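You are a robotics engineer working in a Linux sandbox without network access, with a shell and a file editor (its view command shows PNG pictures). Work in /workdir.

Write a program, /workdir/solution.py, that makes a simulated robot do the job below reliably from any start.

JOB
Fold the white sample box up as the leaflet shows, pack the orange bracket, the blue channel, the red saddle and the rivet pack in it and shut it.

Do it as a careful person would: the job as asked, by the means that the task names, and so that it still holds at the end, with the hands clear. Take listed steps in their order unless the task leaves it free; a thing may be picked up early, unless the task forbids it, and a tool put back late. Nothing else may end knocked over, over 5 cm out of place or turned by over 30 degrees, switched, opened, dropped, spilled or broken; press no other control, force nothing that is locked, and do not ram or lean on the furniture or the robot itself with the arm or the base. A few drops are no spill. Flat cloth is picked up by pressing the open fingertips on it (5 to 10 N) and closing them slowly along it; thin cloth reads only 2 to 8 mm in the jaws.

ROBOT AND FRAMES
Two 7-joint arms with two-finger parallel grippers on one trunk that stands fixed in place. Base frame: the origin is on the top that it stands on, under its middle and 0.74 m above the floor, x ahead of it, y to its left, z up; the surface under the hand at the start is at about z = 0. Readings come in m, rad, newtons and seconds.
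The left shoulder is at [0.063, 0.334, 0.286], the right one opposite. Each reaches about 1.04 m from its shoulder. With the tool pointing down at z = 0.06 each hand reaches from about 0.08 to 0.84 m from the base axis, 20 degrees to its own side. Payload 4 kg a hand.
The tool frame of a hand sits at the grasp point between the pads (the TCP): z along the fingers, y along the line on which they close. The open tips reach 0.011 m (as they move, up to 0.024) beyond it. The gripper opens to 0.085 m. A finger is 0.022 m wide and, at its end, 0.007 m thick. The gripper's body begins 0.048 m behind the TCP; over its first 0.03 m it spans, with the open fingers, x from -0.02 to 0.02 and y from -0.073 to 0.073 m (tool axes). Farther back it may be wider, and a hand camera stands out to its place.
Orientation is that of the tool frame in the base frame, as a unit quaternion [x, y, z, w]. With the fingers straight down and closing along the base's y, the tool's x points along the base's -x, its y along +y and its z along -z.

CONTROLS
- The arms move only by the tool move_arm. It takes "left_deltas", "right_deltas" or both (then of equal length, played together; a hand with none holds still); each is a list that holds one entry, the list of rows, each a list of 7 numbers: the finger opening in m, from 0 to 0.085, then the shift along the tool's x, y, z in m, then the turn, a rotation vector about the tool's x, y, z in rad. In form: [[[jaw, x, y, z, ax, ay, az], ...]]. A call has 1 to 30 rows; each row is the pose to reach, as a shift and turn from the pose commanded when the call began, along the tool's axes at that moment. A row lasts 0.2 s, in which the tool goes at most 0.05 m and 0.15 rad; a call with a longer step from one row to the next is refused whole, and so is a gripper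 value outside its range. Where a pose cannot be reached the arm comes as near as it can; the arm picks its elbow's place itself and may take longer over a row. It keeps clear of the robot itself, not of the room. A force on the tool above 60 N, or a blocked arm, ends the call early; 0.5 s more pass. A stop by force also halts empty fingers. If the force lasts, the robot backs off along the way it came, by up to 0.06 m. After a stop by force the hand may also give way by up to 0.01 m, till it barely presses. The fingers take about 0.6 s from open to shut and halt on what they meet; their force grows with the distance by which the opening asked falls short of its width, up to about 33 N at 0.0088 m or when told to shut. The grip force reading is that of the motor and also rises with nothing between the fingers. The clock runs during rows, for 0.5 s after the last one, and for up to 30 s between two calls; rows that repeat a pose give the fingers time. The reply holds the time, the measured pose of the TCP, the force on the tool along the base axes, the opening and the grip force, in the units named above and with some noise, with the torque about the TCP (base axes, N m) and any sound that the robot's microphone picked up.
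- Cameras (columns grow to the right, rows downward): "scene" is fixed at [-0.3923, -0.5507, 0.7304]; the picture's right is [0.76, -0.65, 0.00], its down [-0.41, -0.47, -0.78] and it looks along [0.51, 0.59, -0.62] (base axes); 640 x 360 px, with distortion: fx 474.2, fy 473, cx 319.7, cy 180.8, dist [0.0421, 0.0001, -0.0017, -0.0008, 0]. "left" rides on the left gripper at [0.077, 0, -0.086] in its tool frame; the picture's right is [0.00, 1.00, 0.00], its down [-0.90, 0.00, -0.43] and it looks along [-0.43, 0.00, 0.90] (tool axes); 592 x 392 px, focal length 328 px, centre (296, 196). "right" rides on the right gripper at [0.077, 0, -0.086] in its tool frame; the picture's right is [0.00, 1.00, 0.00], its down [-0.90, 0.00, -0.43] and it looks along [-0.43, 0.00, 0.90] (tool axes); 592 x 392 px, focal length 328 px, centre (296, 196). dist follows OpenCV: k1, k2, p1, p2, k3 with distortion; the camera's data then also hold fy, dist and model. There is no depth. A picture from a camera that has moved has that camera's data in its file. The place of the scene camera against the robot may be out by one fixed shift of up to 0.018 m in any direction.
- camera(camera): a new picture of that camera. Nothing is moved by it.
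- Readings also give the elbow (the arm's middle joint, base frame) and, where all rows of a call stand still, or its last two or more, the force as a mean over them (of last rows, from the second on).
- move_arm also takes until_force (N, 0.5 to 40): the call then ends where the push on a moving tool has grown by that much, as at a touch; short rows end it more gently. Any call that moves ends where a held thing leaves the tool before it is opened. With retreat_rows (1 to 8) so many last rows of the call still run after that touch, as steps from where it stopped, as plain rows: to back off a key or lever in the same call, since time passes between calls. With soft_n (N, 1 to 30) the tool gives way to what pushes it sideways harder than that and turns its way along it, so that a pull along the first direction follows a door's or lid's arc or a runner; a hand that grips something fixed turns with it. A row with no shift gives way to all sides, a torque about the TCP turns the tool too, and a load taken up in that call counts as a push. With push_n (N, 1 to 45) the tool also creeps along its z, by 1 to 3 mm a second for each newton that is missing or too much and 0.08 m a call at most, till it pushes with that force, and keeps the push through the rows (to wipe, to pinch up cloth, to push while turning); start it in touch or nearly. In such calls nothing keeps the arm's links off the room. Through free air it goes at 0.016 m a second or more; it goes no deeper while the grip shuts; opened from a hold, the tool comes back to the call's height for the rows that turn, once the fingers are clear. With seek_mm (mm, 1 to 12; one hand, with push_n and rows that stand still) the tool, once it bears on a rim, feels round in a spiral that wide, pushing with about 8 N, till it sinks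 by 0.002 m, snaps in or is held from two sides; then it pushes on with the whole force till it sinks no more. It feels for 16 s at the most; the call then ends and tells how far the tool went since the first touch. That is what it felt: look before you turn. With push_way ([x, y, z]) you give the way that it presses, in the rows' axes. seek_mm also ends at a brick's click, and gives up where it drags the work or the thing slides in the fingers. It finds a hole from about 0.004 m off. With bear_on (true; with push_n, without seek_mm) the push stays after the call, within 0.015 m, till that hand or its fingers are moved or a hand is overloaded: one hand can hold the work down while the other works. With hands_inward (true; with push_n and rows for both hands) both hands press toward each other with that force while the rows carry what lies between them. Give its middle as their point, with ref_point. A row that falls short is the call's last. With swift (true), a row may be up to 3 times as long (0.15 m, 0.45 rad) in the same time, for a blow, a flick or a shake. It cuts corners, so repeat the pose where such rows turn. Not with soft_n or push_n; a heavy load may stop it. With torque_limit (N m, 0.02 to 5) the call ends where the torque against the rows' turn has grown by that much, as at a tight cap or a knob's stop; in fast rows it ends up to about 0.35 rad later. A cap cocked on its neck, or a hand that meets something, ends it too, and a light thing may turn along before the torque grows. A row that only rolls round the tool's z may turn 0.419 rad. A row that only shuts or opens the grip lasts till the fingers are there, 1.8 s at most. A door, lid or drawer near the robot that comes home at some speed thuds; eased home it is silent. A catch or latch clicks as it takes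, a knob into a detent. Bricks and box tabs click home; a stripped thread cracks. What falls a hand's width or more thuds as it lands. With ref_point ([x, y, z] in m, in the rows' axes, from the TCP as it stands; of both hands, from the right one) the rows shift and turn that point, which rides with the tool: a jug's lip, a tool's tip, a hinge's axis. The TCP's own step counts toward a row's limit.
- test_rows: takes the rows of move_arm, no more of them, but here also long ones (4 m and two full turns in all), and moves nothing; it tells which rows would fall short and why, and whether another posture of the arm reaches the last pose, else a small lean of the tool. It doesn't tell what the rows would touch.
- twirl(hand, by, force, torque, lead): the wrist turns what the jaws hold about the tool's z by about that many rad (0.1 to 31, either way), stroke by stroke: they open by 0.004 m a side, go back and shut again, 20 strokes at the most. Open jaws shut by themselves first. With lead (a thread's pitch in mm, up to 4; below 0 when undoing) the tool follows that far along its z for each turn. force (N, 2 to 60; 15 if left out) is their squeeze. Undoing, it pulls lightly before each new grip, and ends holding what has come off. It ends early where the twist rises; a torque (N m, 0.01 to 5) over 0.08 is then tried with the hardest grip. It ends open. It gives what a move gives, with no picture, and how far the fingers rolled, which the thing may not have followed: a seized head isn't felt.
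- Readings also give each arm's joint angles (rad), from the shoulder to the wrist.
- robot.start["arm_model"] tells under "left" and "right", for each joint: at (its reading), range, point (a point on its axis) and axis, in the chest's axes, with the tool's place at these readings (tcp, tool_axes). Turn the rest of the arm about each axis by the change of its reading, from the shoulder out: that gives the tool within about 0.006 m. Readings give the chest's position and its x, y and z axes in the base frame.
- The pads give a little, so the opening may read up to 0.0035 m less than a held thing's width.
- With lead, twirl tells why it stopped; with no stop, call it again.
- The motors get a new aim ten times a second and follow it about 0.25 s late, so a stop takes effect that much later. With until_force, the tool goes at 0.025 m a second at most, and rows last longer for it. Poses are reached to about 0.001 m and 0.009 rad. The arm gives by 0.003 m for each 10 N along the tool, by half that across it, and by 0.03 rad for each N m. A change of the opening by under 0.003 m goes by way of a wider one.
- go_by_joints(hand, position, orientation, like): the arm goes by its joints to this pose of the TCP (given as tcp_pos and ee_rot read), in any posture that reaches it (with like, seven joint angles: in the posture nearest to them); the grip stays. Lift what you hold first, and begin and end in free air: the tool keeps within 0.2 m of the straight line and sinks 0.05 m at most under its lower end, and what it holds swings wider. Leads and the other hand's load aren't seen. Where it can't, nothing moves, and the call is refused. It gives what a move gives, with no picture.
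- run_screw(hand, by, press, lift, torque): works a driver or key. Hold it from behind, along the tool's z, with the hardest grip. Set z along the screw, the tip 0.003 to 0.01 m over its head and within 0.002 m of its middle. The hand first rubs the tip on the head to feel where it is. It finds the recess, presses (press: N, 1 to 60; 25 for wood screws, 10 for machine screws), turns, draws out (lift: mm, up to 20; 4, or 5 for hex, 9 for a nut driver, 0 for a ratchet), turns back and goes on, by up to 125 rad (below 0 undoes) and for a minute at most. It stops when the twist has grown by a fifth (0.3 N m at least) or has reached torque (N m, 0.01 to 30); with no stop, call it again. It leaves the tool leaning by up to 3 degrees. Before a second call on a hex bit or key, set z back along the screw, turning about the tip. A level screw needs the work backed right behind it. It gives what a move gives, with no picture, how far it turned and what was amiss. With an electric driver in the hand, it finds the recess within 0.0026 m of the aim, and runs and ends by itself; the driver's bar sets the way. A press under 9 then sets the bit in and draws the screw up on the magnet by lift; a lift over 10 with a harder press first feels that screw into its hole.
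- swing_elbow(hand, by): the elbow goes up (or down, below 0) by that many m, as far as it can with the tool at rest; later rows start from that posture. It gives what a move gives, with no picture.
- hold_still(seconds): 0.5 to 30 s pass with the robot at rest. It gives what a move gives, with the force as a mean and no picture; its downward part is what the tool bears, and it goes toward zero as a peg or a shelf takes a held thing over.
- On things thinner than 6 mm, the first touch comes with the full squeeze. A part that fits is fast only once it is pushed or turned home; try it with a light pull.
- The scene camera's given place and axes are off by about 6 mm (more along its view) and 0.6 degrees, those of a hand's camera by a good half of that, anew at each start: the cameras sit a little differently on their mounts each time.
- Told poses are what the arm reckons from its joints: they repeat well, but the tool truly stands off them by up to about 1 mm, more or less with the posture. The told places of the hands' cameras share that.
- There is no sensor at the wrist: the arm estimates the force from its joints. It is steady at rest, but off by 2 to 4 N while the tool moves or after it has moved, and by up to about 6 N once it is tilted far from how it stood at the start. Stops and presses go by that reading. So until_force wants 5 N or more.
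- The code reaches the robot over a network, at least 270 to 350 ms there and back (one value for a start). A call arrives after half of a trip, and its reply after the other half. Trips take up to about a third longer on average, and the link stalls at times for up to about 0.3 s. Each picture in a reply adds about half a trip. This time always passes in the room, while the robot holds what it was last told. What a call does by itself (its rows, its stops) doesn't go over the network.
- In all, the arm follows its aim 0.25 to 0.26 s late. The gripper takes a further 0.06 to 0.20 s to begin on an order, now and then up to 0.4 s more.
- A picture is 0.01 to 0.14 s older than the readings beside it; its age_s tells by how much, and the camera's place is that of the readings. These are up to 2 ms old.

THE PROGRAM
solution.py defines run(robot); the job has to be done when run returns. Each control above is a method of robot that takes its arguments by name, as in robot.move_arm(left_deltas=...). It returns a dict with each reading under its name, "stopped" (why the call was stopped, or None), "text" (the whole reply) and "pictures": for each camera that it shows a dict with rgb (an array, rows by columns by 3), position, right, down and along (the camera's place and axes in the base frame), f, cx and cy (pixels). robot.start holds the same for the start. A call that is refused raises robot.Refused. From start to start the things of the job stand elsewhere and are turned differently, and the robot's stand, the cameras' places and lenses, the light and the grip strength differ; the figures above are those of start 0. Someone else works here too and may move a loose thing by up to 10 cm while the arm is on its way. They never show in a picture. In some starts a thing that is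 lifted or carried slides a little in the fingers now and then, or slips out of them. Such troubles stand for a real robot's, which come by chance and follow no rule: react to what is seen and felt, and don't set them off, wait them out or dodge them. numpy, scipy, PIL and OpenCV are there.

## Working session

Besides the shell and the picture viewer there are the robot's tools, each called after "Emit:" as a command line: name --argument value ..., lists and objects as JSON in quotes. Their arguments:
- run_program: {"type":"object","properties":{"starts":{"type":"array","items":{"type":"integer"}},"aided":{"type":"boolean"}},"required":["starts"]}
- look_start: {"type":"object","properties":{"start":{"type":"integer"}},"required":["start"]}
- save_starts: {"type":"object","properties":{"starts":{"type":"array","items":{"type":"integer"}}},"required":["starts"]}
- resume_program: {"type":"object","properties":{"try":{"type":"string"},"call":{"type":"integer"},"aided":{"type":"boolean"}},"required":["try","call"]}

Start 0 reads:
time: 0.0
left_tcp_pos: [0.4587, 0.0314, 0.2506]
left_ee_rot: [0.0, 1.0, 0.0, 0.0]
left_ft_force: [0.0, 0.0, 0.0]
left_moment: [0.0, 0.0, 0.0]
left_width: 0.0851
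left_grip_force: 0.1
left_joint angles: [0.623, 0.494, -0.026, 1.389, 0.014, 1.258, 2.491]
left_elbow: [0.2249, 0.218, 0.6568]
right_tcp_pos: [0.4385, -0.3214, 0.2654]
right_ee_rot: [0.0, 1.0, 0.0, 0.0]
right_ft_force: [0.0, 0.0, 0.0]
right_moment: [0.0, 0.0, 0.0]
right_width: 0.0851
right_grip_force: 0.1
right_joint angles: [-0.883, 0.747, -1.611, 1.73, 0.75, 1.482, 2.316]
right_elbow: [0.229, -0.5551, 0.5988]
chest position: [-0.0001, 0.0001, 0.2859]
chest axes: [[1.0, -0.0002, 0.0], [0.0002, 1.0, 0.0], [0.0, 0.0, 1.0]]
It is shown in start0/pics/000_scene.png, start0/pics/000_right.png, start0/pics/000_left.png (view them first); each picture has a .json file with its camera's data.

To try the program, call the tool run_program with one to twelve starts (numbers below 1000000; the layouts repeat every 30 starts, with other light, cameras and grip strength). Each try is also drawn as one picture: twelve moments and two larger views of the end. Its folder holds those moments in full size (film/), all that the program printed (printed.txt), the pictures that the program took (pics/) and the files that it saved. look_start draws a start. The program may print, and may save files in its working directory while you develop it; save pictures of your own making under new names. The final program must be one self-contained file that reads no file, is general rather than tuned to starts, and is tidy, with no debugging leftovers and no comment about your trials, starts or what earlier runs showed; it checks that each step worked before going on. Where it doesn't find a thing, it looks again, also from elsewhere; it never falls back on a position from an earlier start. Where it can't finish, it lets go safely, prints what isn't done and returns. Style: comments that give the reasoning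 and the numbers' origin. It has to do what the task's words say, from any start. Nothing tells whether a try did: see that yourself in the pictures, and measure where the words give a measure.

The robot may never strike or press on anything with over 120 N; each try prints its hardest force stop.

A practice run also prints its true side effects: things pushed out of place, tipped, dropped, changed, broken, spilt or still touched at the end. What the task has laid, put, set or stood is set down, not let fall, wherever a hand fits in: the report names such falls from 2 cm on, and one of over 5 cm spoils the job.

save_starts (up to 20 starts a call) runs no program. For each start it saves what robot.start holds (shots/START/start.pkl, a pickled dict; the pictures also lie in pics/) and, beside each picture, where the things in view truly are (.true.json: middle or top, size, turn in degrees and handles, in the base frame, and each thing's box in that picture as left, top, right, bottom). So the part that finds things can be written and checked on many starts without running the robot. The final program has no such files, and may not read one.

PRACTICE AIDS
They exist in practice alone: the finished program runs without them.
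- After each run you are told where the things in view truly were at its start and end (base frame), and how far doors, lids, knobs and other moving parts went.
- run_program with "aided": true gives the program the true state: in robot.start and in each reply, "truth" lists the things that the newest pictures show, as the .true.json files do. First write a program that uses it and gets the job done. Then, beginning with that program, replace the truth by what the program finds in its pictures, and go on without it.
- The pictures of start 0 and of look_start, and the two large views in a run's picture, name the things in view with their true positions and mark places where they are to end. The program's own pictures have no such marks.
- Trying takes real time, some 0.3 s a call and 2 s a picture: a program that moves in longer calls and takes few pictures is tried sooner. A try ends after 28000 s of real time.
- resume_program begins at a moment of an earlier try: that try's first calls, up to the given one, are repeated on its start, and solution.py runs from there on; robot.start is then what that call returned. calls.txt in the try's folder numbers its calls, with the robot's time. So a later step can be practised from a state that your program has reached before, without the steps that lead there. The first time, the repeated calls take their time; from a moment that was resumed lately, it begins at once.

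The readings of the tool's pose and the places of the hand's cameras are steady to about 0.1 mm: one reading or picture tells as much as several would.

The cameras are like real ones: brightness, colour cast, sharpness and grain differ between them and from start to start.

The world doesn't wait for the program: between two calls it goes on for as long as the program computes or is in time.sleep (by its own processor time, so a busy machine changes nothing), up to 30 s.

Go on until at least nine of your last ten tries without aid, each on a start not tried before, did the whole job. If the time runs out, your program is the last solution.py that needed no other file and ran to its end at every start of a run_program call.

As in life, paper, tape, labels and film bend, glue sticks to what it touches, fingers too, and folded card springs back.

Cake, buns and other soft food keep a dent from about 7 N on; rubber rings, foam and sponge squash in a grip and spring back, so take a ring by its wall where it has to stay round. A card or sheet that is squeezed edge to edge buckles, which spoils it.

```bash
cd /workdir && ls -laR . | head -50 && for f in start0/pics/*.json; do echo $f; cat $f; echo; done; nproc; free -g
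```

```text
.:
total 16
drwxr-xr-x  4 agent agent 4096 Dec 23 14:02 .
drwxr-xr-x 22 root  root  4096 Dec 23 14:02 ..
drwxr-xr-x  2 agent agent 4096 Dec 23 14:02 pics
drwxr-xr-x  3 agent agent 4096 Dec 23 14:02 start0

./pics:
total 8
drwxr-xr-x 2 agent agent 4096 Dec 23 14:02 .
drwxr-xr-x 4 agent agent 4096 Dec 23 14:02 ..

./start0:
total 12
drwxr-xr-x 3 agent agent 4096 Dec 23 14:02 .
drwxr-xr-x 4 agent agent 4096 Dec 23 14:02 ..
drwxr-xr-x 2 agent agent 4096 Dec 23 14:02 pics

./start0/pics:
total 904
drwxr-xr-x 2 agent agent   4096 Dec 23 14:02 .
drwxr-xr-x 3 agent agent   4096 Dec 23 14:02 ..
-rw-r--r-- 1 agent agent    192 Jan  1  1970 000_left.json
-rw-r--r-- 1 agent agent 279625 Jan  1  1970 000_left.png
-rw-r--r-- 1 agent agent    191 Jan  1  1970 000_right.json
-rw-r--r-- 1 agent agent 311348 Jan  1  1970 000_right.png
-rw-r--r-- 1 agent agent    279 Jan  1  1970 000_scene.json
-rw-r--r-- 1 agent agent 304378 Jan  1  1970 000_scene.png
start0/pics/000_left.json
{"position": [0.3828, 0.0313, 0.337], "right": [0.0002, 1.0, 0.0004], "down": [0.903, -0.0002, 0.4297], "along": [0.4297, 0.0003, -0.903], "f": 327.7, "cx": 296.0, "cy": 196.0, "age_s": 0.038}
start0/pics/000_right.json
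{"position": [0.3611, -0.3219, 0.3525], "right": [-0.0, 1.0, -0.0002], "down": [0.9028, 0.0001, 0.43], "along": [0.43, -0.0001, -0.9028], "f": 327.7, "cx": 296.0, "cy": 196.0, "age_s": 0.044}
start0/pics/000_scene.json
{"position": [-0.3923, -0.5507, 0.7304], "right": [0.7601, -0.6498, 0.0], "down": [-0.4058, -0.4746, -0.7811], "along": [0.5076, 0.5937, -0.6245], "f": 474.2, "cx": 319.7, "cy": 180.8, "fy": 473.0, "dist": [0.0421, 0.0001, -0.0017, -0.0008, 0], "model": "radial", "age_s": 0.022}
2
               total        used        free      shared  buff/cache   available
Mem:               3           0           3           0           0           3
Swap:              0           0           0
```

View /workdir/start0/pics/000_scene.png

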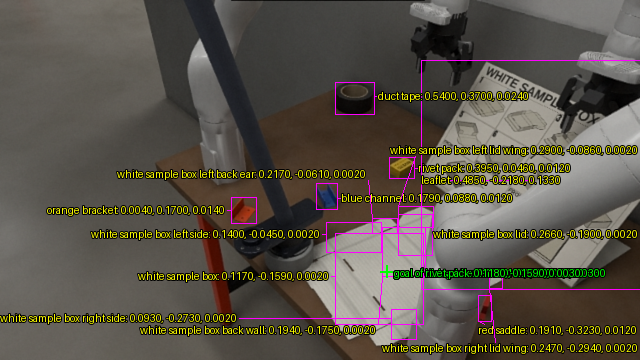

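View /workdir/start0/pics/000_right.png

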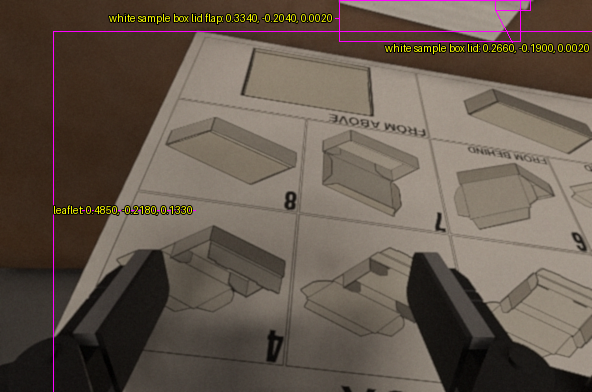

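View /workdir/start0/pics/000_left.png

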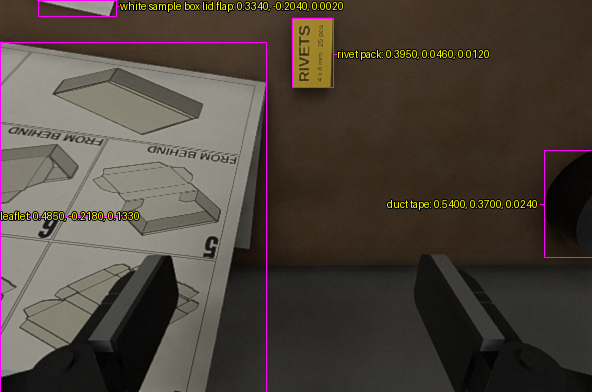

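Emit:
save_starts --starts '[0,1,2,3,4,5,6,7,8,9,10,11,12,13,14,15,16,17,18,19]'

```text
shots/0: start.pkl, pics/000_scene.true.json, pics/000_right.true.json, pics/000_left.true.json
shots/1: start.pkl, pics/000_scene.true.json, pics/000_right.true.json, pics/000_left.true.json
shots/2: start.pkl, pics/000_scene.true.json, pics/000_right.true.json, pics/000_left.true.json
shots/3: start.pkl, pics/000_scene.true.json, pics/000_right.true.json, pics/000_left.true.json
shots/4: start.pkl, pics/000_scene.true.json, pics/000_right.true.json, pics/000_left.true.json
shots/5: start.pkl, pics/000_scene.true.json, pics/000_right.true.json, pics/000_left.true.json
shots/6: start.pkl, pics/000_scene.true.json, pics/000_right.true.json, pics/000_left.true.json
shots/7: start.pkl, pics/000_scene.true.json, pics/000_right.true.json, pics/000_left.true.json
shots/8: start.pkl, pics/000_scene.true.json, pics/000_right.true.json, pics/000_left.true.json
shots/9: start.pkl, pics/000_scene.true.json, pics/000_right.true.json, pics/000_left.true.json
shots/10: start.pkl, pics/000_scene.true.json, pics/000_right.true.json, pics/000_left.true.json
shots/11: start.pkl, pics/000_scene.true.json, pics/000_right.true.json, pics/000_left.true.json
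shots/12: start.pkl, pics/000_scene.true.json, pics/000_right.true.json, pics/000_left.true.json
shots/13: start.pkl, pics/000_scene.true.json, pics/000_right.true.json, pics/000_left.true.json
shots/14: start.pkl, pics/000_scene.true.json, pics/000_right.true.json, pics/000_left.true.json
shots/15: start.pkl, pics/000_scene.true.json, pics/000_right.true.json, pics/000_left.true.json
shots/16: start.pkl, pics/000_scene.true.json, pics/000_right.true.json, pics/000_left.true.json
shots/17: start.pkl, pics/000_scene.true.json, pics/000_right.true.json, pics/000_left.true.json
shots/18: start.pkl, pics/000_scene.true.json, pics/000_right.true.json, pics/000_left.true.json
shots/19: start.pkl, pics/000_scene.true.json, pics/000_right.true.json, pics/000_left.true.json
```

```bash
cd /workdir && ls -R shots | head -30; cat shots/0/pics/*scene*.true.json
```

```text
shots:
0
1
10
11
12
13
14
15
16
17
18
19
2
3
4
5
6
7
8
9

shots/0:
pics
start.pkl

shots/0/pics:
000_left.json
000_left.png
000_left.true.json
{"time_s": 0.0, "things": [{"name": "white sample box", "centre": [0.117, -0.159, 0.002], "size": [0.193, 0.118, 0.003], "yaw": -102.0, "tilt": 0, "foot_top_z": [0.0, 0.003], "box": [335, 233, 423, 324]}, {"name": "orange bracket", "centre": [0.004, 0.17, 0.014], "size": [0.05, 0.032, 0.028], "yaw": 27.0, "tilt": 0, "foot_top_z": [0.0, 0.028], "box": [231, 197, 256, 223]}, {"name": "white sample box inside", "top": [0.118, -0.159, 0.003], "size": [0.166, 0.081], "yaw": -102.0}, {"name": "blue channel", "centre": [0.179, 0.088, 0.012], "size": [0.06, 0.03, 0.024], "yaw": -112.0, "tilt": 0, "foot_top_z": [0.0, 0.024], "box": [316, 183, 337, 209]}, {"name": "red saddle", "centre": [0.191, -0.323, 0.012], "size": [0.03, 0.056, 0.024], "yaw": 115.0, "tilt": 0, "foot_top_z": [0.0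, 0.024], "box": [478, 295, 491, 321]}, {"name": "rivet pack", "centre": [0.395, 0.046, 0.012], "size": [0.055, 0.034, 0.024], "yaw": -180.0, "tilt": 0, "foot_top_z": [0.0, 0.024], "box": [389, 157, 414, 178]}, {"name": "leaflet", "centre": [0.485, -0.218, 0.133], "size": [0.42, 0.193, 0.265], "yaw": -98.0, "tilt": 0, "foot_top_z": [0.0, 0.265], "box": [421, 60, 643, 289]}, {"name": "white sample box lid flap", "centre": [0.334, -0.204, 0.002], "handles": [[0.341, -0.205, 0.002]], "moves": "turns", "axis": [-0.2, -0.98, 0.0], "pivot": [0.319, -0.201, 0.002], "now": 0.0, "shut_open": [90.0, 0.0]}, {"name": "white sample box left lid wing", "centre": [0.29, -0.086, 0.002], "handles": [[0.3, -0.079, 0.002]], "moves": "turns", "axis": [0.98, -0.2, 0.0], "pivot": [0.285, -0.1, 0.002], "now": 0.0, "shut_open": [90.0, 0.0], "box": [398, 206, 433, 227]}, {"name": "white sample box right lid wing", "centre": [0.247, -0.294, 0.002], "handles": [[0.253, -0.305, 0.002]], "moves": "turns", "axis": [-0.98, 0.2, 0.0], "pivot": [0.247, -0.28, 0.002], "now": 0.0, "shut_open": [90.0, 0.0], "box": [489, 271, 502, 288]}, {"name": "white sample box lid", "centre": [0.266, -0.19, 0.002], "moves": "turns", "axis": [-0.2, -0.98, 0.0], "pivot": [0.213, -0.179, 0.002], "now": -0.0, "shut_open": [90.0, 0.0], "box": [398, 214, 432, 255]}, {"name": "white sample box left back ear", "centre": [0.217, -0.061, 0.002], "handles": [[0.231, -0.073, 0.002]], "moves": "turns", "axis": [-0.2, -0.98, 0.0], "pivot": [0.195, -0.056, 0.002], "now": 0.0, "shut_open": [90.0, 0.0], "box": [372, 218, 397, 233]}, {"name": "white sample box back wall", "centre": [0.194, -0.175, 0.002], "moves": "turns", "axis": [-0.2, -0.98, 0.0], "pivot": [0.175, -0.171, 0.002], "now": -0.0, "shut_open": [90.0, 0.0], "box": [382, 227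, 425, 276]}, {"name": "white sample box left side", "centre": [0.14, -0.045, 0.002], "moves": "turns", "axis": [0.98, -0.2, 0.0], "pivot": [0.136, -0.065, 0.002], "now": 0.0, "shut_open": [90.0, 0.0], "box": [326, 222, 381, 252]}, {"name": "duct tape", "centre": [0.54, 0.37, 0.024], "size": [0.115, 0.115, 0.048], "yaw": -90.0, "tilt": 0, "foot_top_z": [0.0, 0.048], "box": [335, 82, 374, 114]}, {"name": "white sample box right side", "centre": [0.093, -0.273, 0.002], "moves": "turns", "axis": [-0.98, 0.2, 0.0], "pivot": [0.097, -0.254, 0.002], "now": 0.0, "shut_open": [90.0, 0.0], "box": [391, 309, 416, 339]}]}
```

Emit:
save_starts --starts '[20,21,22,23,24,25,26,27,28,29]'

```text
shots/20: start.pkl, pics/000_scene.true.json, pics/000_right.true.json, pics/000_left.true.json
shots/21: start.pkl, pics/000_scene.true.json, pics/000_right.true.json, pics/000_left.true.json
shots/22: start.pkl, pics/000_scene.true.json, pics/000_right.true.json, pics/000_left.true.json
shots/23: start.pkl, pics/000_scene.true.json, pics/000_right.true.json, pics/000_left.true.json
shots/24: start.pkl, pics/000_scene.true.json, pics/000_right.true.json, pics/000_left.true.json
shots/25: start.pkl, pics/000_scene.true.json, pics/000_right.true.json, pics/000_left.true.json
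shots/26: start.pkl, pics/000_scene.true.json, pics/000_right.true.json, pics/000_left.true.json
shots/27: start.pkl, pics/000_scene.true.json, pics/000_right.true.json, pics/000_left.true.json
shots/28: start.pkl, pics/000_scene.true.json, pics/000_right.true.json, pics/000_left.true.json
shots/29: start.pkl, pics/000_scene.true.json, pics/000_right.true.json, pics/000_left.true.json
```

```bash
cd /workdir && cat > /tmp/a.py <<'E'
import json,glob,pickle
for s in range(30):
    th={}
    for f in glob.glob(f'shots/{s}/pics/*.true.json'):
        for t in json.load(open(f))['things']: th[t['name']]=t
    print('==',s)
    for n,t in th.items():
        if 'moves' in t and s>1: continue
        if 'inside' in n and s>1: continue
        t=dict(t); t.pop('box',0); t.pop('name'); t.pop('foot_top_z',0); t.pop('tilt',0)
        print('  ',n,list(t.values()))
d=pickle.load(open('shots/0/start.pkl','rb'))
for k,v in d.items():
    if k!='pictures': print(k,':',v)
print({k:(v if k!='rgb' else v.shape) for k,v in d['pictures']['scene'].items()})
E
python3 /tmp/a.py
```

```text
== 0
   white sample box [[0.117, -0.159, 0.002], [0.193, 0.118, 0.003], -102.0]
   orange bracket [[0.004, 0.17, 0.014], [0.05, 0.032, 0.028], 27.0]
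   white sample box inside [[0.118, -0.159, 0.003], [0.166, 0.081], -102.0]
   blue channel [[0.179, 0.088, 0.012], [0.06, 0.03, 0.024], -112.0]
   red saddle [[0.191, -0.323, 0.012], [0.03, 0.056, 0.024], 115.0]
   rivet pack [[0.395, 0.046, 0.012], [0.055, 0.034, 0.024], -180.0]
   leaflet [[0.485, -0.218, 0.133], [0.42, 0.193, 0.265], -98.0]
   white sample box lid flap [[0.334, -0.204, 0.002], [[0.341, -0.205, 0.002]], 'turns', [-0.2, -0.98, 0.0], [0.319, -0.201, 0.002], 0.0, [90.0, 0.0]]
   white sample box left lid wing [[0.29, -0.086, 0.002], [[0.3, -0.079, 0.002]], 'turns', [0.98, -0.2, 0.0], [0.285, -0.1, 0.002], 0.0, [90.0, 0.0]]
   white sample box right lid wing [[0.247, -0.294, 0.002], [[0.253, -0.305, 0.002]], 'turns', [-0.98, 0.2, 0.0], [0.247, -0.28, 0.002], 0.0, [90.0, 0.0]]
   white sample box lid [[0.266, -0.19, 0.002], 'turns', [-0.2, -0.98, 0.0], [0.213, -0.179, 0.002], -0.0, [90.0, 0.0]]
   white sample box left back ear [[0.217, -0.061, 0.002], [[0.231, -0.073, 0.002]], 'turns', [-0.2, -0.98, 0.0], [0.195, -0.056, 0.002], 0.0, [90.0, 0.0]]
   white sample box back wall [[0.194, -0.175, 0.002], 'turns', [-0.2, -0.98, 0.0], [0.175, -0.171, 0.002], -0.0, [90.0, 0.0]]
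   white sample box left side [[0.14, -0.045, 0.002], 'turns', [0.98, -0.2, 0.0], [0.136, -0.065, 0.002], 0.0, [90.0, 0.0]]
   duct tape [[0.54, 0.37, 0.024], [0.115, 0.115, 0.048], -90.0]
   white sample box right side [[0.093, -0.273, 0.002], 'turns', [-0.98, 0.2, 0.0], [0.097, -0.254, 0.002], 0.0, [90.0, 0.0]]
== 1
   white sample box [[0.209, -0.003, 0.002], [0.193, 0.118, 0.003], 103.0]
   orange bracket [[0.211, -0.195, 0.014], [0.05, 0.032, 0.028], 158.0]
   white sample box inside [[0.208, -0.003, 0.003], [0.166, 0.081], 103.0]
   blue channel [[0.173, -0.286, 0.012], [0.06, 0.03, 0.024], 67.0]
   red saddle [[0.079, 0.242, 0.012], [0.03, 0.056, 0.024], 128.0]
   rivet pack [[0.002, -0.183, 0.012], [0.055, 0.034, 0.024], -165.0]
   white sample box inner wall [[0.33, 0.025, 0.002], [[0.341, 0.027, 0.002]], 'turns', [0.22, -0.98, 0.0], [0.312, 0.02, 0.002], 0.0, [90.0, 0.0]]
   white sample box wall top [[0.309, 0.02, 0.002], 'turns', [0.22, -0.98, 0.0], [0.305, 0.019, 0.002], -0.0, [90.0, 0.0]]
   white sample box front wall [[0.286, 0.015, 0.002], 'turns', [0.22, -0.98, 0.0], [0.267, 0.01, 0.002], -0.0, [90.0, 0.0]]
   white sample box left front ear [[0.313, -0.098, 0.002], [[0.329, -0.086, 0.002]], 'turns', [0.22, -0.98, 0.0], [0.289, -0.104, 0.002], 0.0, [90.0, 0.0]]
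   white sample box right front ear [[0.262, 0.128, 0.002], [[0.28, 0.128, 0.002]], 'turns', [0.22, -0.98, 0.0], [0.238, 0.123, 0.002], 0.0, [90.0, 0.0]]
   white sample box left side [[0.235, -0.116, 0.002], 'turns', [-0.98, -0.22, 0.0], [0.231, -0.097, 0.002], 0.0, [90.0, 0.0]]
   white sample box right side [[0.184, 0.111, 0.002], 'turns', [0.98, 0.22, 0.0], [0.188, 0.091, 0.002], 0.0, [90.0, 0.0]]
   white sample box back wall [[0.133, -0.02, 0.002], 'turns', [-0.22, 0.98, 0.0], [0.152, -0.016, 0.002], -0.0, [90.0, 0.0]]
   white sample box left back ear [[0.159, -0.133, 0.002], [[0.141, -0.129, 0.002]], 'turns', [-0.22, 0.98, 0.0], [0.181, -0.129, 0.002], 0.0, [90.0, 0.0]]
   white sample box right back ear [[0.108, 0.093, 0.002], [[0.093, 0.086, 0.002]], 'turns', [-0.22, 0.98, 0.0], [0.129, 0.099, 0.002], 0.0, [90.0, 0.0]]
== 2
   white sample box [[0.146, 0.003, 0.002], [0.193, 0.118, 0.003], -99.0]
   orange bracket [[0.21, 0.19, 0.014], [0.05, 0.032, 0.028], -136.0]
   blue channel [[0.113, 0.235, 0.012], [0.06, 0.03, 0.024], 169.0]
   red saddle [[0.057, -0.198, 0.012], [0.03, 0.056, 0.024], 125.0]
   rivet pack [[0.313, 0.19, 0.012], [0.055, 0.034, 0.024], 73.0]
   leaflet [[0.497, 0.099, 0.133], [0.42, 0.193, 0.265], -93.0]
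   duct tape [[0.54, 0.47, 0.024], [0.115, 0.115, 0.048], -90.0]
== 3
   white sample box [[0.256, -0.02, 0.002], [0.193, 0.118, 0.003], 83.0]
   orange bracket [[0.185, -0.377, 0.014], [0.05, 0.032, 0.028], -85.0]
   blue channel [[0.055, -0.24, 0.012], [0.06, 0.03, 0.024], -4.0]
   red saddle [[0.157, 0.201, 0.012], [0.03, 0.056, 0.024], -139.0]
   rivet pack [[0.337, -0.237, 0.012], [0.055, 0.034, 0.024], 158.0]
== 4
   white sample box [[0.145, 0.088, 0.002], [0.193, 0.118, 0.003], 93.0]
   orange bracket [[0.217, -0.155, 0.014], [0.05, 0.032, 0.028], 88.0]
   blue channel [[0.217, -0.222, 0.012], [0.06, 0.03, 0.024], 156.0]
   red saddle [[0.286, 0.363, 0.012], [0.03, 0.056, 0.024], -124.0]
   rivet pack [[0.01, -0.175, 0.012], [0.055, 0.034, 0.024], 161.0]
== 5
   white sample box [[0.127, -0.004, 0.002], [0.193, 0.118, 0.003], -95.0]
   orange bracket [[0.004, 0.186, 0.014], [0.05, 0.032, 0.028], 41.0]
   blue channel [[0.308, 0.236, 0.012], [0.06, 0.03, 0.024], 104.0]
   red saddle [[0.158, -0.336, 0.012], [0.03, 0.056, 0.024], -159.0]
   duct tape [[0.54, 0.47, 0.024], [0.115, 0.115, 0.048], -90.0]
   leaflet [[0.481, 0.03, 0.133], [0.42, 0.193, 0.265], -89.0]
== 6
   white sample box [[0.122, -0.163, 0.002], [0.193, 0.118, 0.003], -105.0]
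   orange bracket [[0.21, 0.118, 0.014], [0.05, 0.032, 0.028], -96.0]
   blue channel [[0.415, 0.136, 0.012], [0.06, 0.03, 0.024], -120.0]
   red saddle [[0.178, -0.413, 0.012], [0.03, 0.056, 0.024], -113.0]
   rivet pack [[0.294, 0.077, 0.012], [0.055, 0.034, 0.024], 83.0]
   leaflet [[0.484, -0.18, 0.133], [0.42, 0.193, 0.265], -97.0]
   duct tape [[0.54, 0.37, 0.024], [0.115, 0.115, 0.048], -90.0]
== 7
   white sample box [[0.231, -0.011, 0.002], [0.193, 0.118, 0.003], 83.0]
   orange bracket [[0.262, -0.269, 0.014], [0.05, 0.032, 0.028], -44.0]
   blue channel [[0.195, -0.258, 0.012], [0.06, 0.03, 0.024], -81.0]
   red saddle [[0.128, 0.177, 0.012], [0.03, 0.056, 0.024], -146.0]
   rivet pack [[0.333, -0.336, 0.012], [0.055, 0.034, 0.024], -173.0]
== 8
   white sample box [[0.118, -0.167, 0.002], [0.193, 0.118, 0.003], -92.0]
   orange bracket [[0.319, 0.161, 0.014], [0.05, 0.032, 0.028], -180.0]
   blue channel [[0.314, 0.245, 0.012], [0.06, 0.03, 0.024], -95.0]
   rivet pack [[0.272, 0.076, 0.012], [0.055, 0.034, 0.024], 84.0]
   leaflet [[0.481, -0.141, 0.133], [0.42, 0.193, 0.265], -101.0]
   duct tape [[0.54, 0.37, 0.024], [0.115, 0.115, 0.048], -90.0]
== 9
   white sample box [[0.224, 0.097, 0.002], [0.193, 0.118, 0.003], 71.0]
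   orange bracket [[0.124, -0.21, 0.014], [0.05, 0.032, 0.028], -9.0]
   blue channel [[0.163, -0.113, 0.012], [0.06, 0.03, 0.024], 131.0]
   red saddle [[0.218, 0.394, 0.012], [0.03, 0.056, 0.024], 142.0]
   rivet pack [[0.043, -0.095, 0.012], [0.055, 0.034, 0.024], -100.0]
== 10
   white sample box [[0.163, -0.055, 0.002], [0.193, 0.118, 0.003], -77.0]
   blue channel [[0.276, 0.199, 0.012], [0.06, 0.03, 0.024], -124.0]
   red saddle [[0.118, -0.228, 0.012], [0.03, 0.056, 0.024], -111.0]
   rivet pack [[0.298, 0.352, 0.012], [0.055, 0.034, 0.024], 84.0]
   leaflet [[0.506, -0.095, 0.133], [0.42, 0.193, 0.265], -87.0]
   duct tape [[0.54, 0.47, 0.024], [0.115, 0.115, 0.048], -90.0]
== 11
   white sample box [[0.139, -0.023, 0.002], [0.193, 0.118, 0.003], -82.0]
   orange bracket [[0.193, 0.386, 0.014], [0.05, 0.032, 0.028], 64.0]
   blue channel [[0.098, 0.212, 0.012], [0.06, 0.03, 0.024], -117.0]
   red saddle [[0.084, -0.225, 0.012], [0.03, 0.056, 0.024], -57.0]
   rivet pack [[0.194, 0.218, 0.012], [0.055, 0.034, 0.024], 172.0]
   leaflet [[0.497, -0.08, 0.133], [0.42, 0.193, 0.265], -93.0]
   duct tape [[0.54, 0.47, 0.024], [0.115, 0.115, 0.048], -90.0]
== 12
   white sample box [[0.161, 0.087, 0.002], [0.193, 0.118, 0.003], 112.0]
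   orange bracket [[0.193, -0.174, 0.014], [0.05, 0.032, 0.028], -133.0]
   blue channel [[0.102, -0.129, 0.012], [0.06, 0.03, 0.024], -164.0]
   red saddle [[0.208, 0.344, 0.012], [0.03, 0.056, 0.024], -96.0]
   rivet pack [[0.028, -0.234, 0.012], [0.055, 0.034, 0.024], -53.0]
== 13
   white sample box [[0.126, 0.162, 0.002], [0.193, 0.118, 0.003], -100.0]
   orange bracket [[0.198, 0.414, 0.014], [0.05, 0.032, 0.028], 155.0]
   blue channel [[0.366, 0.438, 0.012], [0.06, 0.03, 0.024], 152.0]
   red saddle [[0.11, -0.024, 0.012], [0.03, 0.056, 0.024], -12.0]
   rivet pack [[0.183, 0.541, 0.012], [0.055, 0.034, 0.024], -50.0]
   leaflet [[0.496, 0.138, 0.133], [0.42, 0.193, 0.265], -85.0]
   duct tape [[0.54, 0.67, 0.024], [0.115, 0.115, 0.048], -90.0]
== 14
   white sample box [[0.24, 0.101, 0.002], [0.193, 0.118, 0.003], 82.0]
   orange bracket [[0.138, -0.246, 0.014], [0.05, 0.032, 0.028], 148.0]
   blue channel [[0.228, -0.128, 0.012], [0.06, 0.03, 0.024], -7.0]
   red saddle [[0.19, 0.306, 0.012], [0.03, 0.056, 0.024], 32.0]
   rivet pack [[0.053, -0.118, 0.012], [0.055, 0.034, 0.024], -39.0]
== 15
   white sample box [[0.101, -0.171, 0.002], [0.193, 0.118, 0.003], 157.0]
   orange bracket [[0.415, 0.139, 0.014], [0.05, 0.032, 0.028], 71.0]
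   red saddle [[0.176, -0.368, 0.012], [0.03, 0.056, 0.024], -13.0]
   rivet pack [[0.211, 0.147, 0.012], [0.055, 0.034, 0.024], 24.0]
   leaflet [[0.452, -0.193, 0.133], [0.42, 0.193, 0.265], -76.0]
   duct tape [[0.54, 0.37, 0.024], [0.115, 0.115, 0.048], -90.0]
== 16
   white sample box [[0.19, 0.05, 0.002], [0.193, 0.118, 0.003], 92.0]
   orange bracket [[0.282, -0.323, 0.014], [0.05, 0.032, 0.028], 170.0]
   blue channel [[0.252, -0.218, 0.012], [0.06, 0.03, 0.024], 64.0]
   red saddle [[0.082, 0.204, 0.012], [0.03, 0.056, 0.024], -58.0]
   rivet pack [[0.02, -0.232, 0.012], [0.055, 0.034, 0.024], -70.0]
== 17
   white sample box [[0.226, 0.102, 0.002], [0.193, 0.118, 0.003], 97.0]
   orange bracket [[0.153, -0.082, 0.014], [0.05, 0.032, 0.028], 37.0]
   blue channel [[0.186, -0.197, 0.012], [0.06, 0.03, 0.024], -148.0]
   red saddle [[0.25, 0.316, 0.012], [0.03, 0.056, 0.024], 173.0]
   rivet pack [[0.017, -0.187, 0.012], [0.055, 0.034, 0.024], 101.0]
== 18
   white sample box [[0.196, 0.081, 0.002], [0.193, 0.118, 0.003], 76.0]
   orange bracket [[0.01, -0.22, 0.014], [0.05, 0.032, 0.028], 23.0]
   blue channel [[0.14, -0.089, 0.012], [0.06, 0.03, 0.024], 153.0]
   red saddle [[0.268, 0.445, 0.012], [0.03, 0.056, 0.024], 6.0]
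   rivet pack [[0.022, -0.108, 0.012], [0.055, 0.034, 0.024], -123.0]
== 19
   white sample box [[0.143, 0.038, 0.002], [0.193, 0.118, 0.003], -106.0]
   orange bracket [[0.188, 0.302, 0.014], [0.05, 0.032, 0.028], 139.0]
   blue channel [[0.191, 0.194, 0.012], [0.06, 0.03, 0.024], 10.0]
   red saddle [[0.208, -0.191, 0.012], [0.03, 0.056, 0.024], 135.0]
   rivet pack [[0.003, 0.233, 0.012], [0.055, 0.034, 0.024], 17.0]
   leaflet [[0.495, 0.032, 0.133], [0.42, 0.193, 0.265], -86.0]
   duct tape [[0.54, 0.47, 0.024], [0.115, 0.115, 0.048], -90.0]
== 20
   white sample box [[0.135, 0.078, 0.002], [0.193, 0.118, 0.003], -80.0]
   orange bracket [[0.421, 0.341, 0.014], [0.05, 0.032, 0.028], 178.0]
   blue channel [[0.257, 0.285, 0.012], [0.06, 0.03, 0.024], 50.0]
   red saddle [[0.142, -0.194, 0.012], [0.03, 0.056, 0.024], 24.0]
   rivet pack [[0.253, 0.367, 0.012], [0.055, 0.034, 0.024], 1.0]
   duct tape [[0.54, 0.57, 0.024], [0.115, 0.115, 0.048], -90.0]
   leaflet [[0.489, 0.029, 0.133], [0.42, 0.193, 0.265], -92.0]
== 21
   white sample box [[0.16, 0.093, 0.002], [0.193, 0.118, 0.003], 70.0]
   orange bracket [[0.187, -0.194, 0.014], [0.05, 0.032, 0.028], -172.0]
   blue channel [[0.103, -0.145, 0.012], [0.06, 0.03, 0.024], 146.0]
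   red saddle [[0.21, 0.373, 0.012], [0.03, 0.056, 0.024], 45.0]
   rivet pack [[0.009, -0.14, 0.012], [0.055, 0.034, 0.024], -45.0]
== 22
   white sample box [[0.12, -0.159, 0.002], [0.193, 0.118, 0.003], -84.0]
   orange bracket [[0.085, 0.202, 0.014], [0.05, 0.032, 0.028], -147.0]
   blue channel [[0.266, 0.2, 0.012], [0.06, 0.03, 0.024], -100.0]
   red saddle [[0.186, -0.341, 0.012], [0.03, 0.056, 0.024], -49.0]
   rivet pack [[0.173, 0.094, 0.012], [0.055, 0.034, 0.024], 29.0]
   leaflet [[0.484, -0.144, 0.133], [0.42, 0.193, 0.265], -90.0]
   duct tape [[0.54, 0.37, 0.024], [0.115, 0.115, 0.048], -90.0]
== 23
   white sample box [[0.149, -0.059, 0.002], [0.193, 0.118, 0.003], -88.0]
   orange bracket [[0.2, 0.221, 0.014], [0.05, 0.032, 0.028], 60.0]
   blue channel [[0.039, 0.178, 0.012], [0.06, 0.03, 0.024], -31.0]
   red saddle [[-0.003, -0.202, 0.012], [0.03, 0.056, 0.024], 28.0]
   rivet pack [[0.33, 0.161, 0.012], [0.055, 0.034, 0.024], -59.0]
   leaflet [[0.503, 0.05, 0.133], [0.42, 0.193, 0.265], -89.0]
   duct tape [[0.54, 0.47, 0.024], [0.115, 0.115, 0.048], -90.0]
== 24
   white sample box [[0.153, -0.07, 0.002], [0.193, 0.118, 0.003], -92.0]
   orange bracket [[0.356, 0.232, 0.014], [0.05, 0.032, 0.028], 97.0]
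   blue channel [[0.17, 0.259, 0.012], [0.06, 0.03, 0.024], 124.0]
   red saddle [[0.139, -0.24, 0.012], [0.03, 0.056, 0.024], 133.0]
   rivet pack [[0.063, 0.207, 0.012], [0.055, 0.034, 0.024], -91.0]
   leaflet [[0.518, -0.012, 0.133], [0.42, 0.193, 0.265], -90.0]
   duct tape [[0.54, 0.47, 0.024], [0.115, 0.115, 0.048], -90.0]
== 25
   white sample box [[0.123, 0.075, 0.002], [0.193, 0.118, 0.003], -87.0]
   orange bracket [[0.357, 0.292, 0.014], [0.05, 0.032, 0.028], -89.0]
   blue channel [[0.23, 0.394, 0.012], [0.06, 0.03, 0.024], -112.0]
   red saddle [[0.089, -0.187, 0.012], [0.03, 0.056, 0.024], 126.0]
   rivet pack [[0.222, 0.293, 0.012], [0.055, 0.034, 0.024], -109.0]
   leaflet [[0.513, 0.169, 0.133], [0.42, 0.193, 0.265], -92.0]
   duct tape [[0.54, 0.57, 0.024], [0.115, 0.115, 0.048], -90.0]
== 26
   white sample box [[0.2, 0.111, 0.002], [0.193, 0.118, 0.003], 99.0]
   orange bracket [[0.14, -0.12, 0.014], [0.05, 0.032, 0.028], -83.0]
   blue channel [[0.035, -0.215, 0.012], [0.06, 0.03, 0.024], 18.0]
   red saddle [[0.264, 0.354, 0.012], [0.03, 0.056, 0.024], 155.0]
   rivet pack [[0.019, -0.102, 0.012], [0.055, 0.034, 0.024], 72.0]
== 27
   white sample box [[0.137, -0.097, 0.002], [0.193, 0.118, 0.003], -83.0]
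   orange bracket [[0.105, 0.249, 0.014], [0.05, 0.032, 0.028], -16.0]
   blue channel [[0.212, 0.181, 0.012], [0.06, 0.03, 0.024], 109.0]
   red saddle [[0.171, -0.338, 0.012], [0.03, 0.056, 0.024], 178.0]
   rivet pack [[0.177, 0.108, 0.012], [0.055, 0.034, 0.024], 14.0]
   leaflet [[0.501, -0.024, 0.133], [0.42, 0.193, 0.265], -96.0]
   duct tape [[0.54, 0.37, 0.024], [0.115, 0.115, 0.048], -90.0]
== 28
   white sample box [[0.168, 0.119, 0.002], [0.193, 0.118, 0.003], 101.0]
   orange bracket [[0.172, -0.196, 0.014], [0.05, 0.032, 0.028], 100.0]
   blue channel [[0.194, -0.077, 0.012], [0.06, 0.03, 0.024], 142.0]
   red saddle [[0.155, 0.316, 0.012], [0.03, 0.056, 0.024], 87.0]
   rivet pack [[0.065, -0.177, 0.012], [0.055, 0.034, 0.024], 23.0]
== 29
   white sample box [[0.199, 0.146, 0.002], [0.193, 0.118, 0.003], 79.0]
   orange bracket [[0.278, -0.088, 0.014], [0.05, 0.032, 0.028], 64.0]
   blue channel [[0.12, -0.19, 0.012], [0.06, 0.03, 0.024], -25.0]
   red saddle [[0.208, 0.313, 0.012], [0.03, 0.056, 0.024], 157.0]
   rivet pack [[0.124, -0.078, 0.012], [0.055, 0.034, 0.024], 35.0]
stopped : None
text : time: 0.0
left_tcp_pos: [0.4587, 0.0314, 0.2506]
left_ee_rot: [0.0, 1.0, 0.0, 0.0]
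left_ft_force: [0.0, 0.0, 0.0]
left_moment: [0.0, 0.0, 0.0]
left_width: 0.0851
left_grip_force: 0.1
left_joint angles: [0.623, 0.494, -0.026, 1.389, 0.014, 1.258, 2.491]
left_elbow: [0.2249, 0.218, 0.6568]
right_tcp_pos: [0.4385, -0.3214, 0.2654]
right_ee_rot: [0.0, 1.0, 0.0, 0.0]
right_ft_force: [0.0, 0.0, 0.0]
right_moment: [0.0, 0.0, 0.0]
right_width: 0.0851
right_grip_force: 0.1
right_joint angles: [-0.883, 0.747, -1.611, 1.73, 0.75, 1.482, 2.316]
right_elbow: [0.229, -0.5551, 0.5988]
chest position: [-0.0001, 0.0001, 0.2859]
chest axes: [[1.0, -0.0002, 0.0], [0.0002, 1.0, 0.0], [0.0, 0.0, 1.0]]
time : 0.0
left_tcp_pos : [0.4587, 0.0314, 0.2506]
left_ee_rot : [0.0, 1.0, 0.0, 0.0]
left_ft_force : [0.0, 0.0, 0.0]
left_moment : [0.0, 0.0, 0.0]
left_width : 0.0851
left_grip_force : 0.1
left_joint angles : [0.623, 0.494, -0.026, 1.389, 0.014, 1.258, 2.491]
left_elbow : [0.2249, 0.218, 0.6568]
right_tcp_pos : [0.4385, -0.3214, 0.2654]
right_ee_rot : [0.0, 1.0, 0.0, 0.0]
right_ft_force : [0.0, 0.0, 0.0]
right_moment : [0.0, 0.0, 0.0]
right_width : 0.0851
right_grip_force : 0.1
right_joint angles : [-0.883, 0.747, -1.611, 1.73, 0.75, 1.482, 2.316]
right_elbow : [0.229, -0.5551, 0.5988]
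chest position : [-0.0001, 0.0001, 0.2859]
chest axes : [[1.0, -0.0002, 0.0], [0.0002, 1.0, 0.0], [0.0, 0.0, 1.0]]
arm_model : {'left': {'at': [0.62308, 0.49323, -0.02653, 1.39015, 0.01326, 1.25873, 2.49111], 'range': [[-3.05433, 3.05433], [-2.19911, 2.19911], [-3.05433, 3.05433], [0.03491, 2.53073], [-3.05433, 3.05433], [-2.04204, 2.04204], [-3.05433, 3.05433]], 'point': [[0.06, 0.33, -0.1283], [0.0631, 0.3344, 0.0], [0.1477, 0.2814, 0.1853], [0.2248, 0.2182, 0.3707], [0.3788, 0.093, 0.3068], [0.4589, 0.0318, 0.2742], [0.4587, 0.0317, 0.1068]], 'axis': [[0.0, 0.0, -1.0], [0.5836, 0.812, 0.0], [0.3844, -0.2763, 0.8808], [0.6024, 0.7981, -0.0126], [0.7572, -0.5764, -0.3072], [0.6057, 0.7957, 0.0001], [-0.0001, 0.0003, -1.0]], 'slides': [False, False, False, False, False, False, False], 'tcp': [0.4587, 0.0317, -0.0353], 'tool_axes': [[-1.0, 0.0002, 0.0001], [0.0002, 1.0, 0.0003], [-0.0001, 0.0003, -1.0]]}, 'right': {'at': [-0.88244, 0.7477, -1.61111, 1.72892, 0.75136, 1.48248, 2.31588], 'range': [[-3.05433, 3.05433], [-2.19911, 2.19911], [-3.05433, 3.05433], [0.03491, 2.53073], [-3.05433, 3.05433], [-2.04204, 2.04204], [-3.05433, 3.05433]], 'point': [[0.06, -0.33, -0.1283], [0.0558, -0.3334, 0.0], [0.1418, -0.4479, 0.1543], [0.2295, -0.555, 0.3129], [0.3671, -0.3989, 0.2988], [0.4386, -0.3213, 0.2894], [0.4385, -0.3213, 0.1219]], 'axis': [[0.0, 0.0, 1.0], [0.7723, 0.6353, 0.0], [-0.432, 0.5251, -0.7332], [-0.4965, 0.5402, 0.6794], [-0.6754, -0.7321, 0.0885], [-0.735, 0.6781, -0.0007], [-0.0003, 0.0007, 1.0]], 'slides': [False, False, False, False, False, False, False], 'tcp': [0.4385, -0.3214, -0.0201], 'tool_axes': [[-1.0, 0.0, -0.0003], [0.0, 1.0, -0.0007], [0.0003, -0.0007, -1.0]]}}
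{'position': array([-0.3923, -0.5507,  0.7304]), 'right': array([ 0.7601, -0.6498,  0.    ]), 'down': array([-0.4058, -0.4746, -0.7811]), 'along': array([ 0.5076,  0.5937, -0.6245]), 'f': 474.2, 'cx': 319.7, 'cy': 180.8, 'fy': 473.0, 'dist': array([ 0.0421,  0.0001, -0.0017, -0.0008,  0.    ]), 'model': 'radial', 'age_s': 0.022, 'rgb': (360, 640, 3)}
```

```bash
cd /workdir && mkdir -p v && cat > /tmp/m.py <<'E'
import cv2,numpy as np
for k in range(5):
    ims=[]
    for s in range(6*k,6*k+6):
        im=cv2.imread(f'shots/{s}/pics/000_scene.png'); cv2.putText(im,str(s),(5,25),0,0.9,(0,255,255),2); ims.append(im)
    cv2.imwrite(f'v/m{k}.png',np.vstack([np.hstack(ims[2*i:2*i+2]) for i in range(3)]))
E
python3 /tmp/m.py; pip list 2>/dev/null
```

```text
(no output)
```

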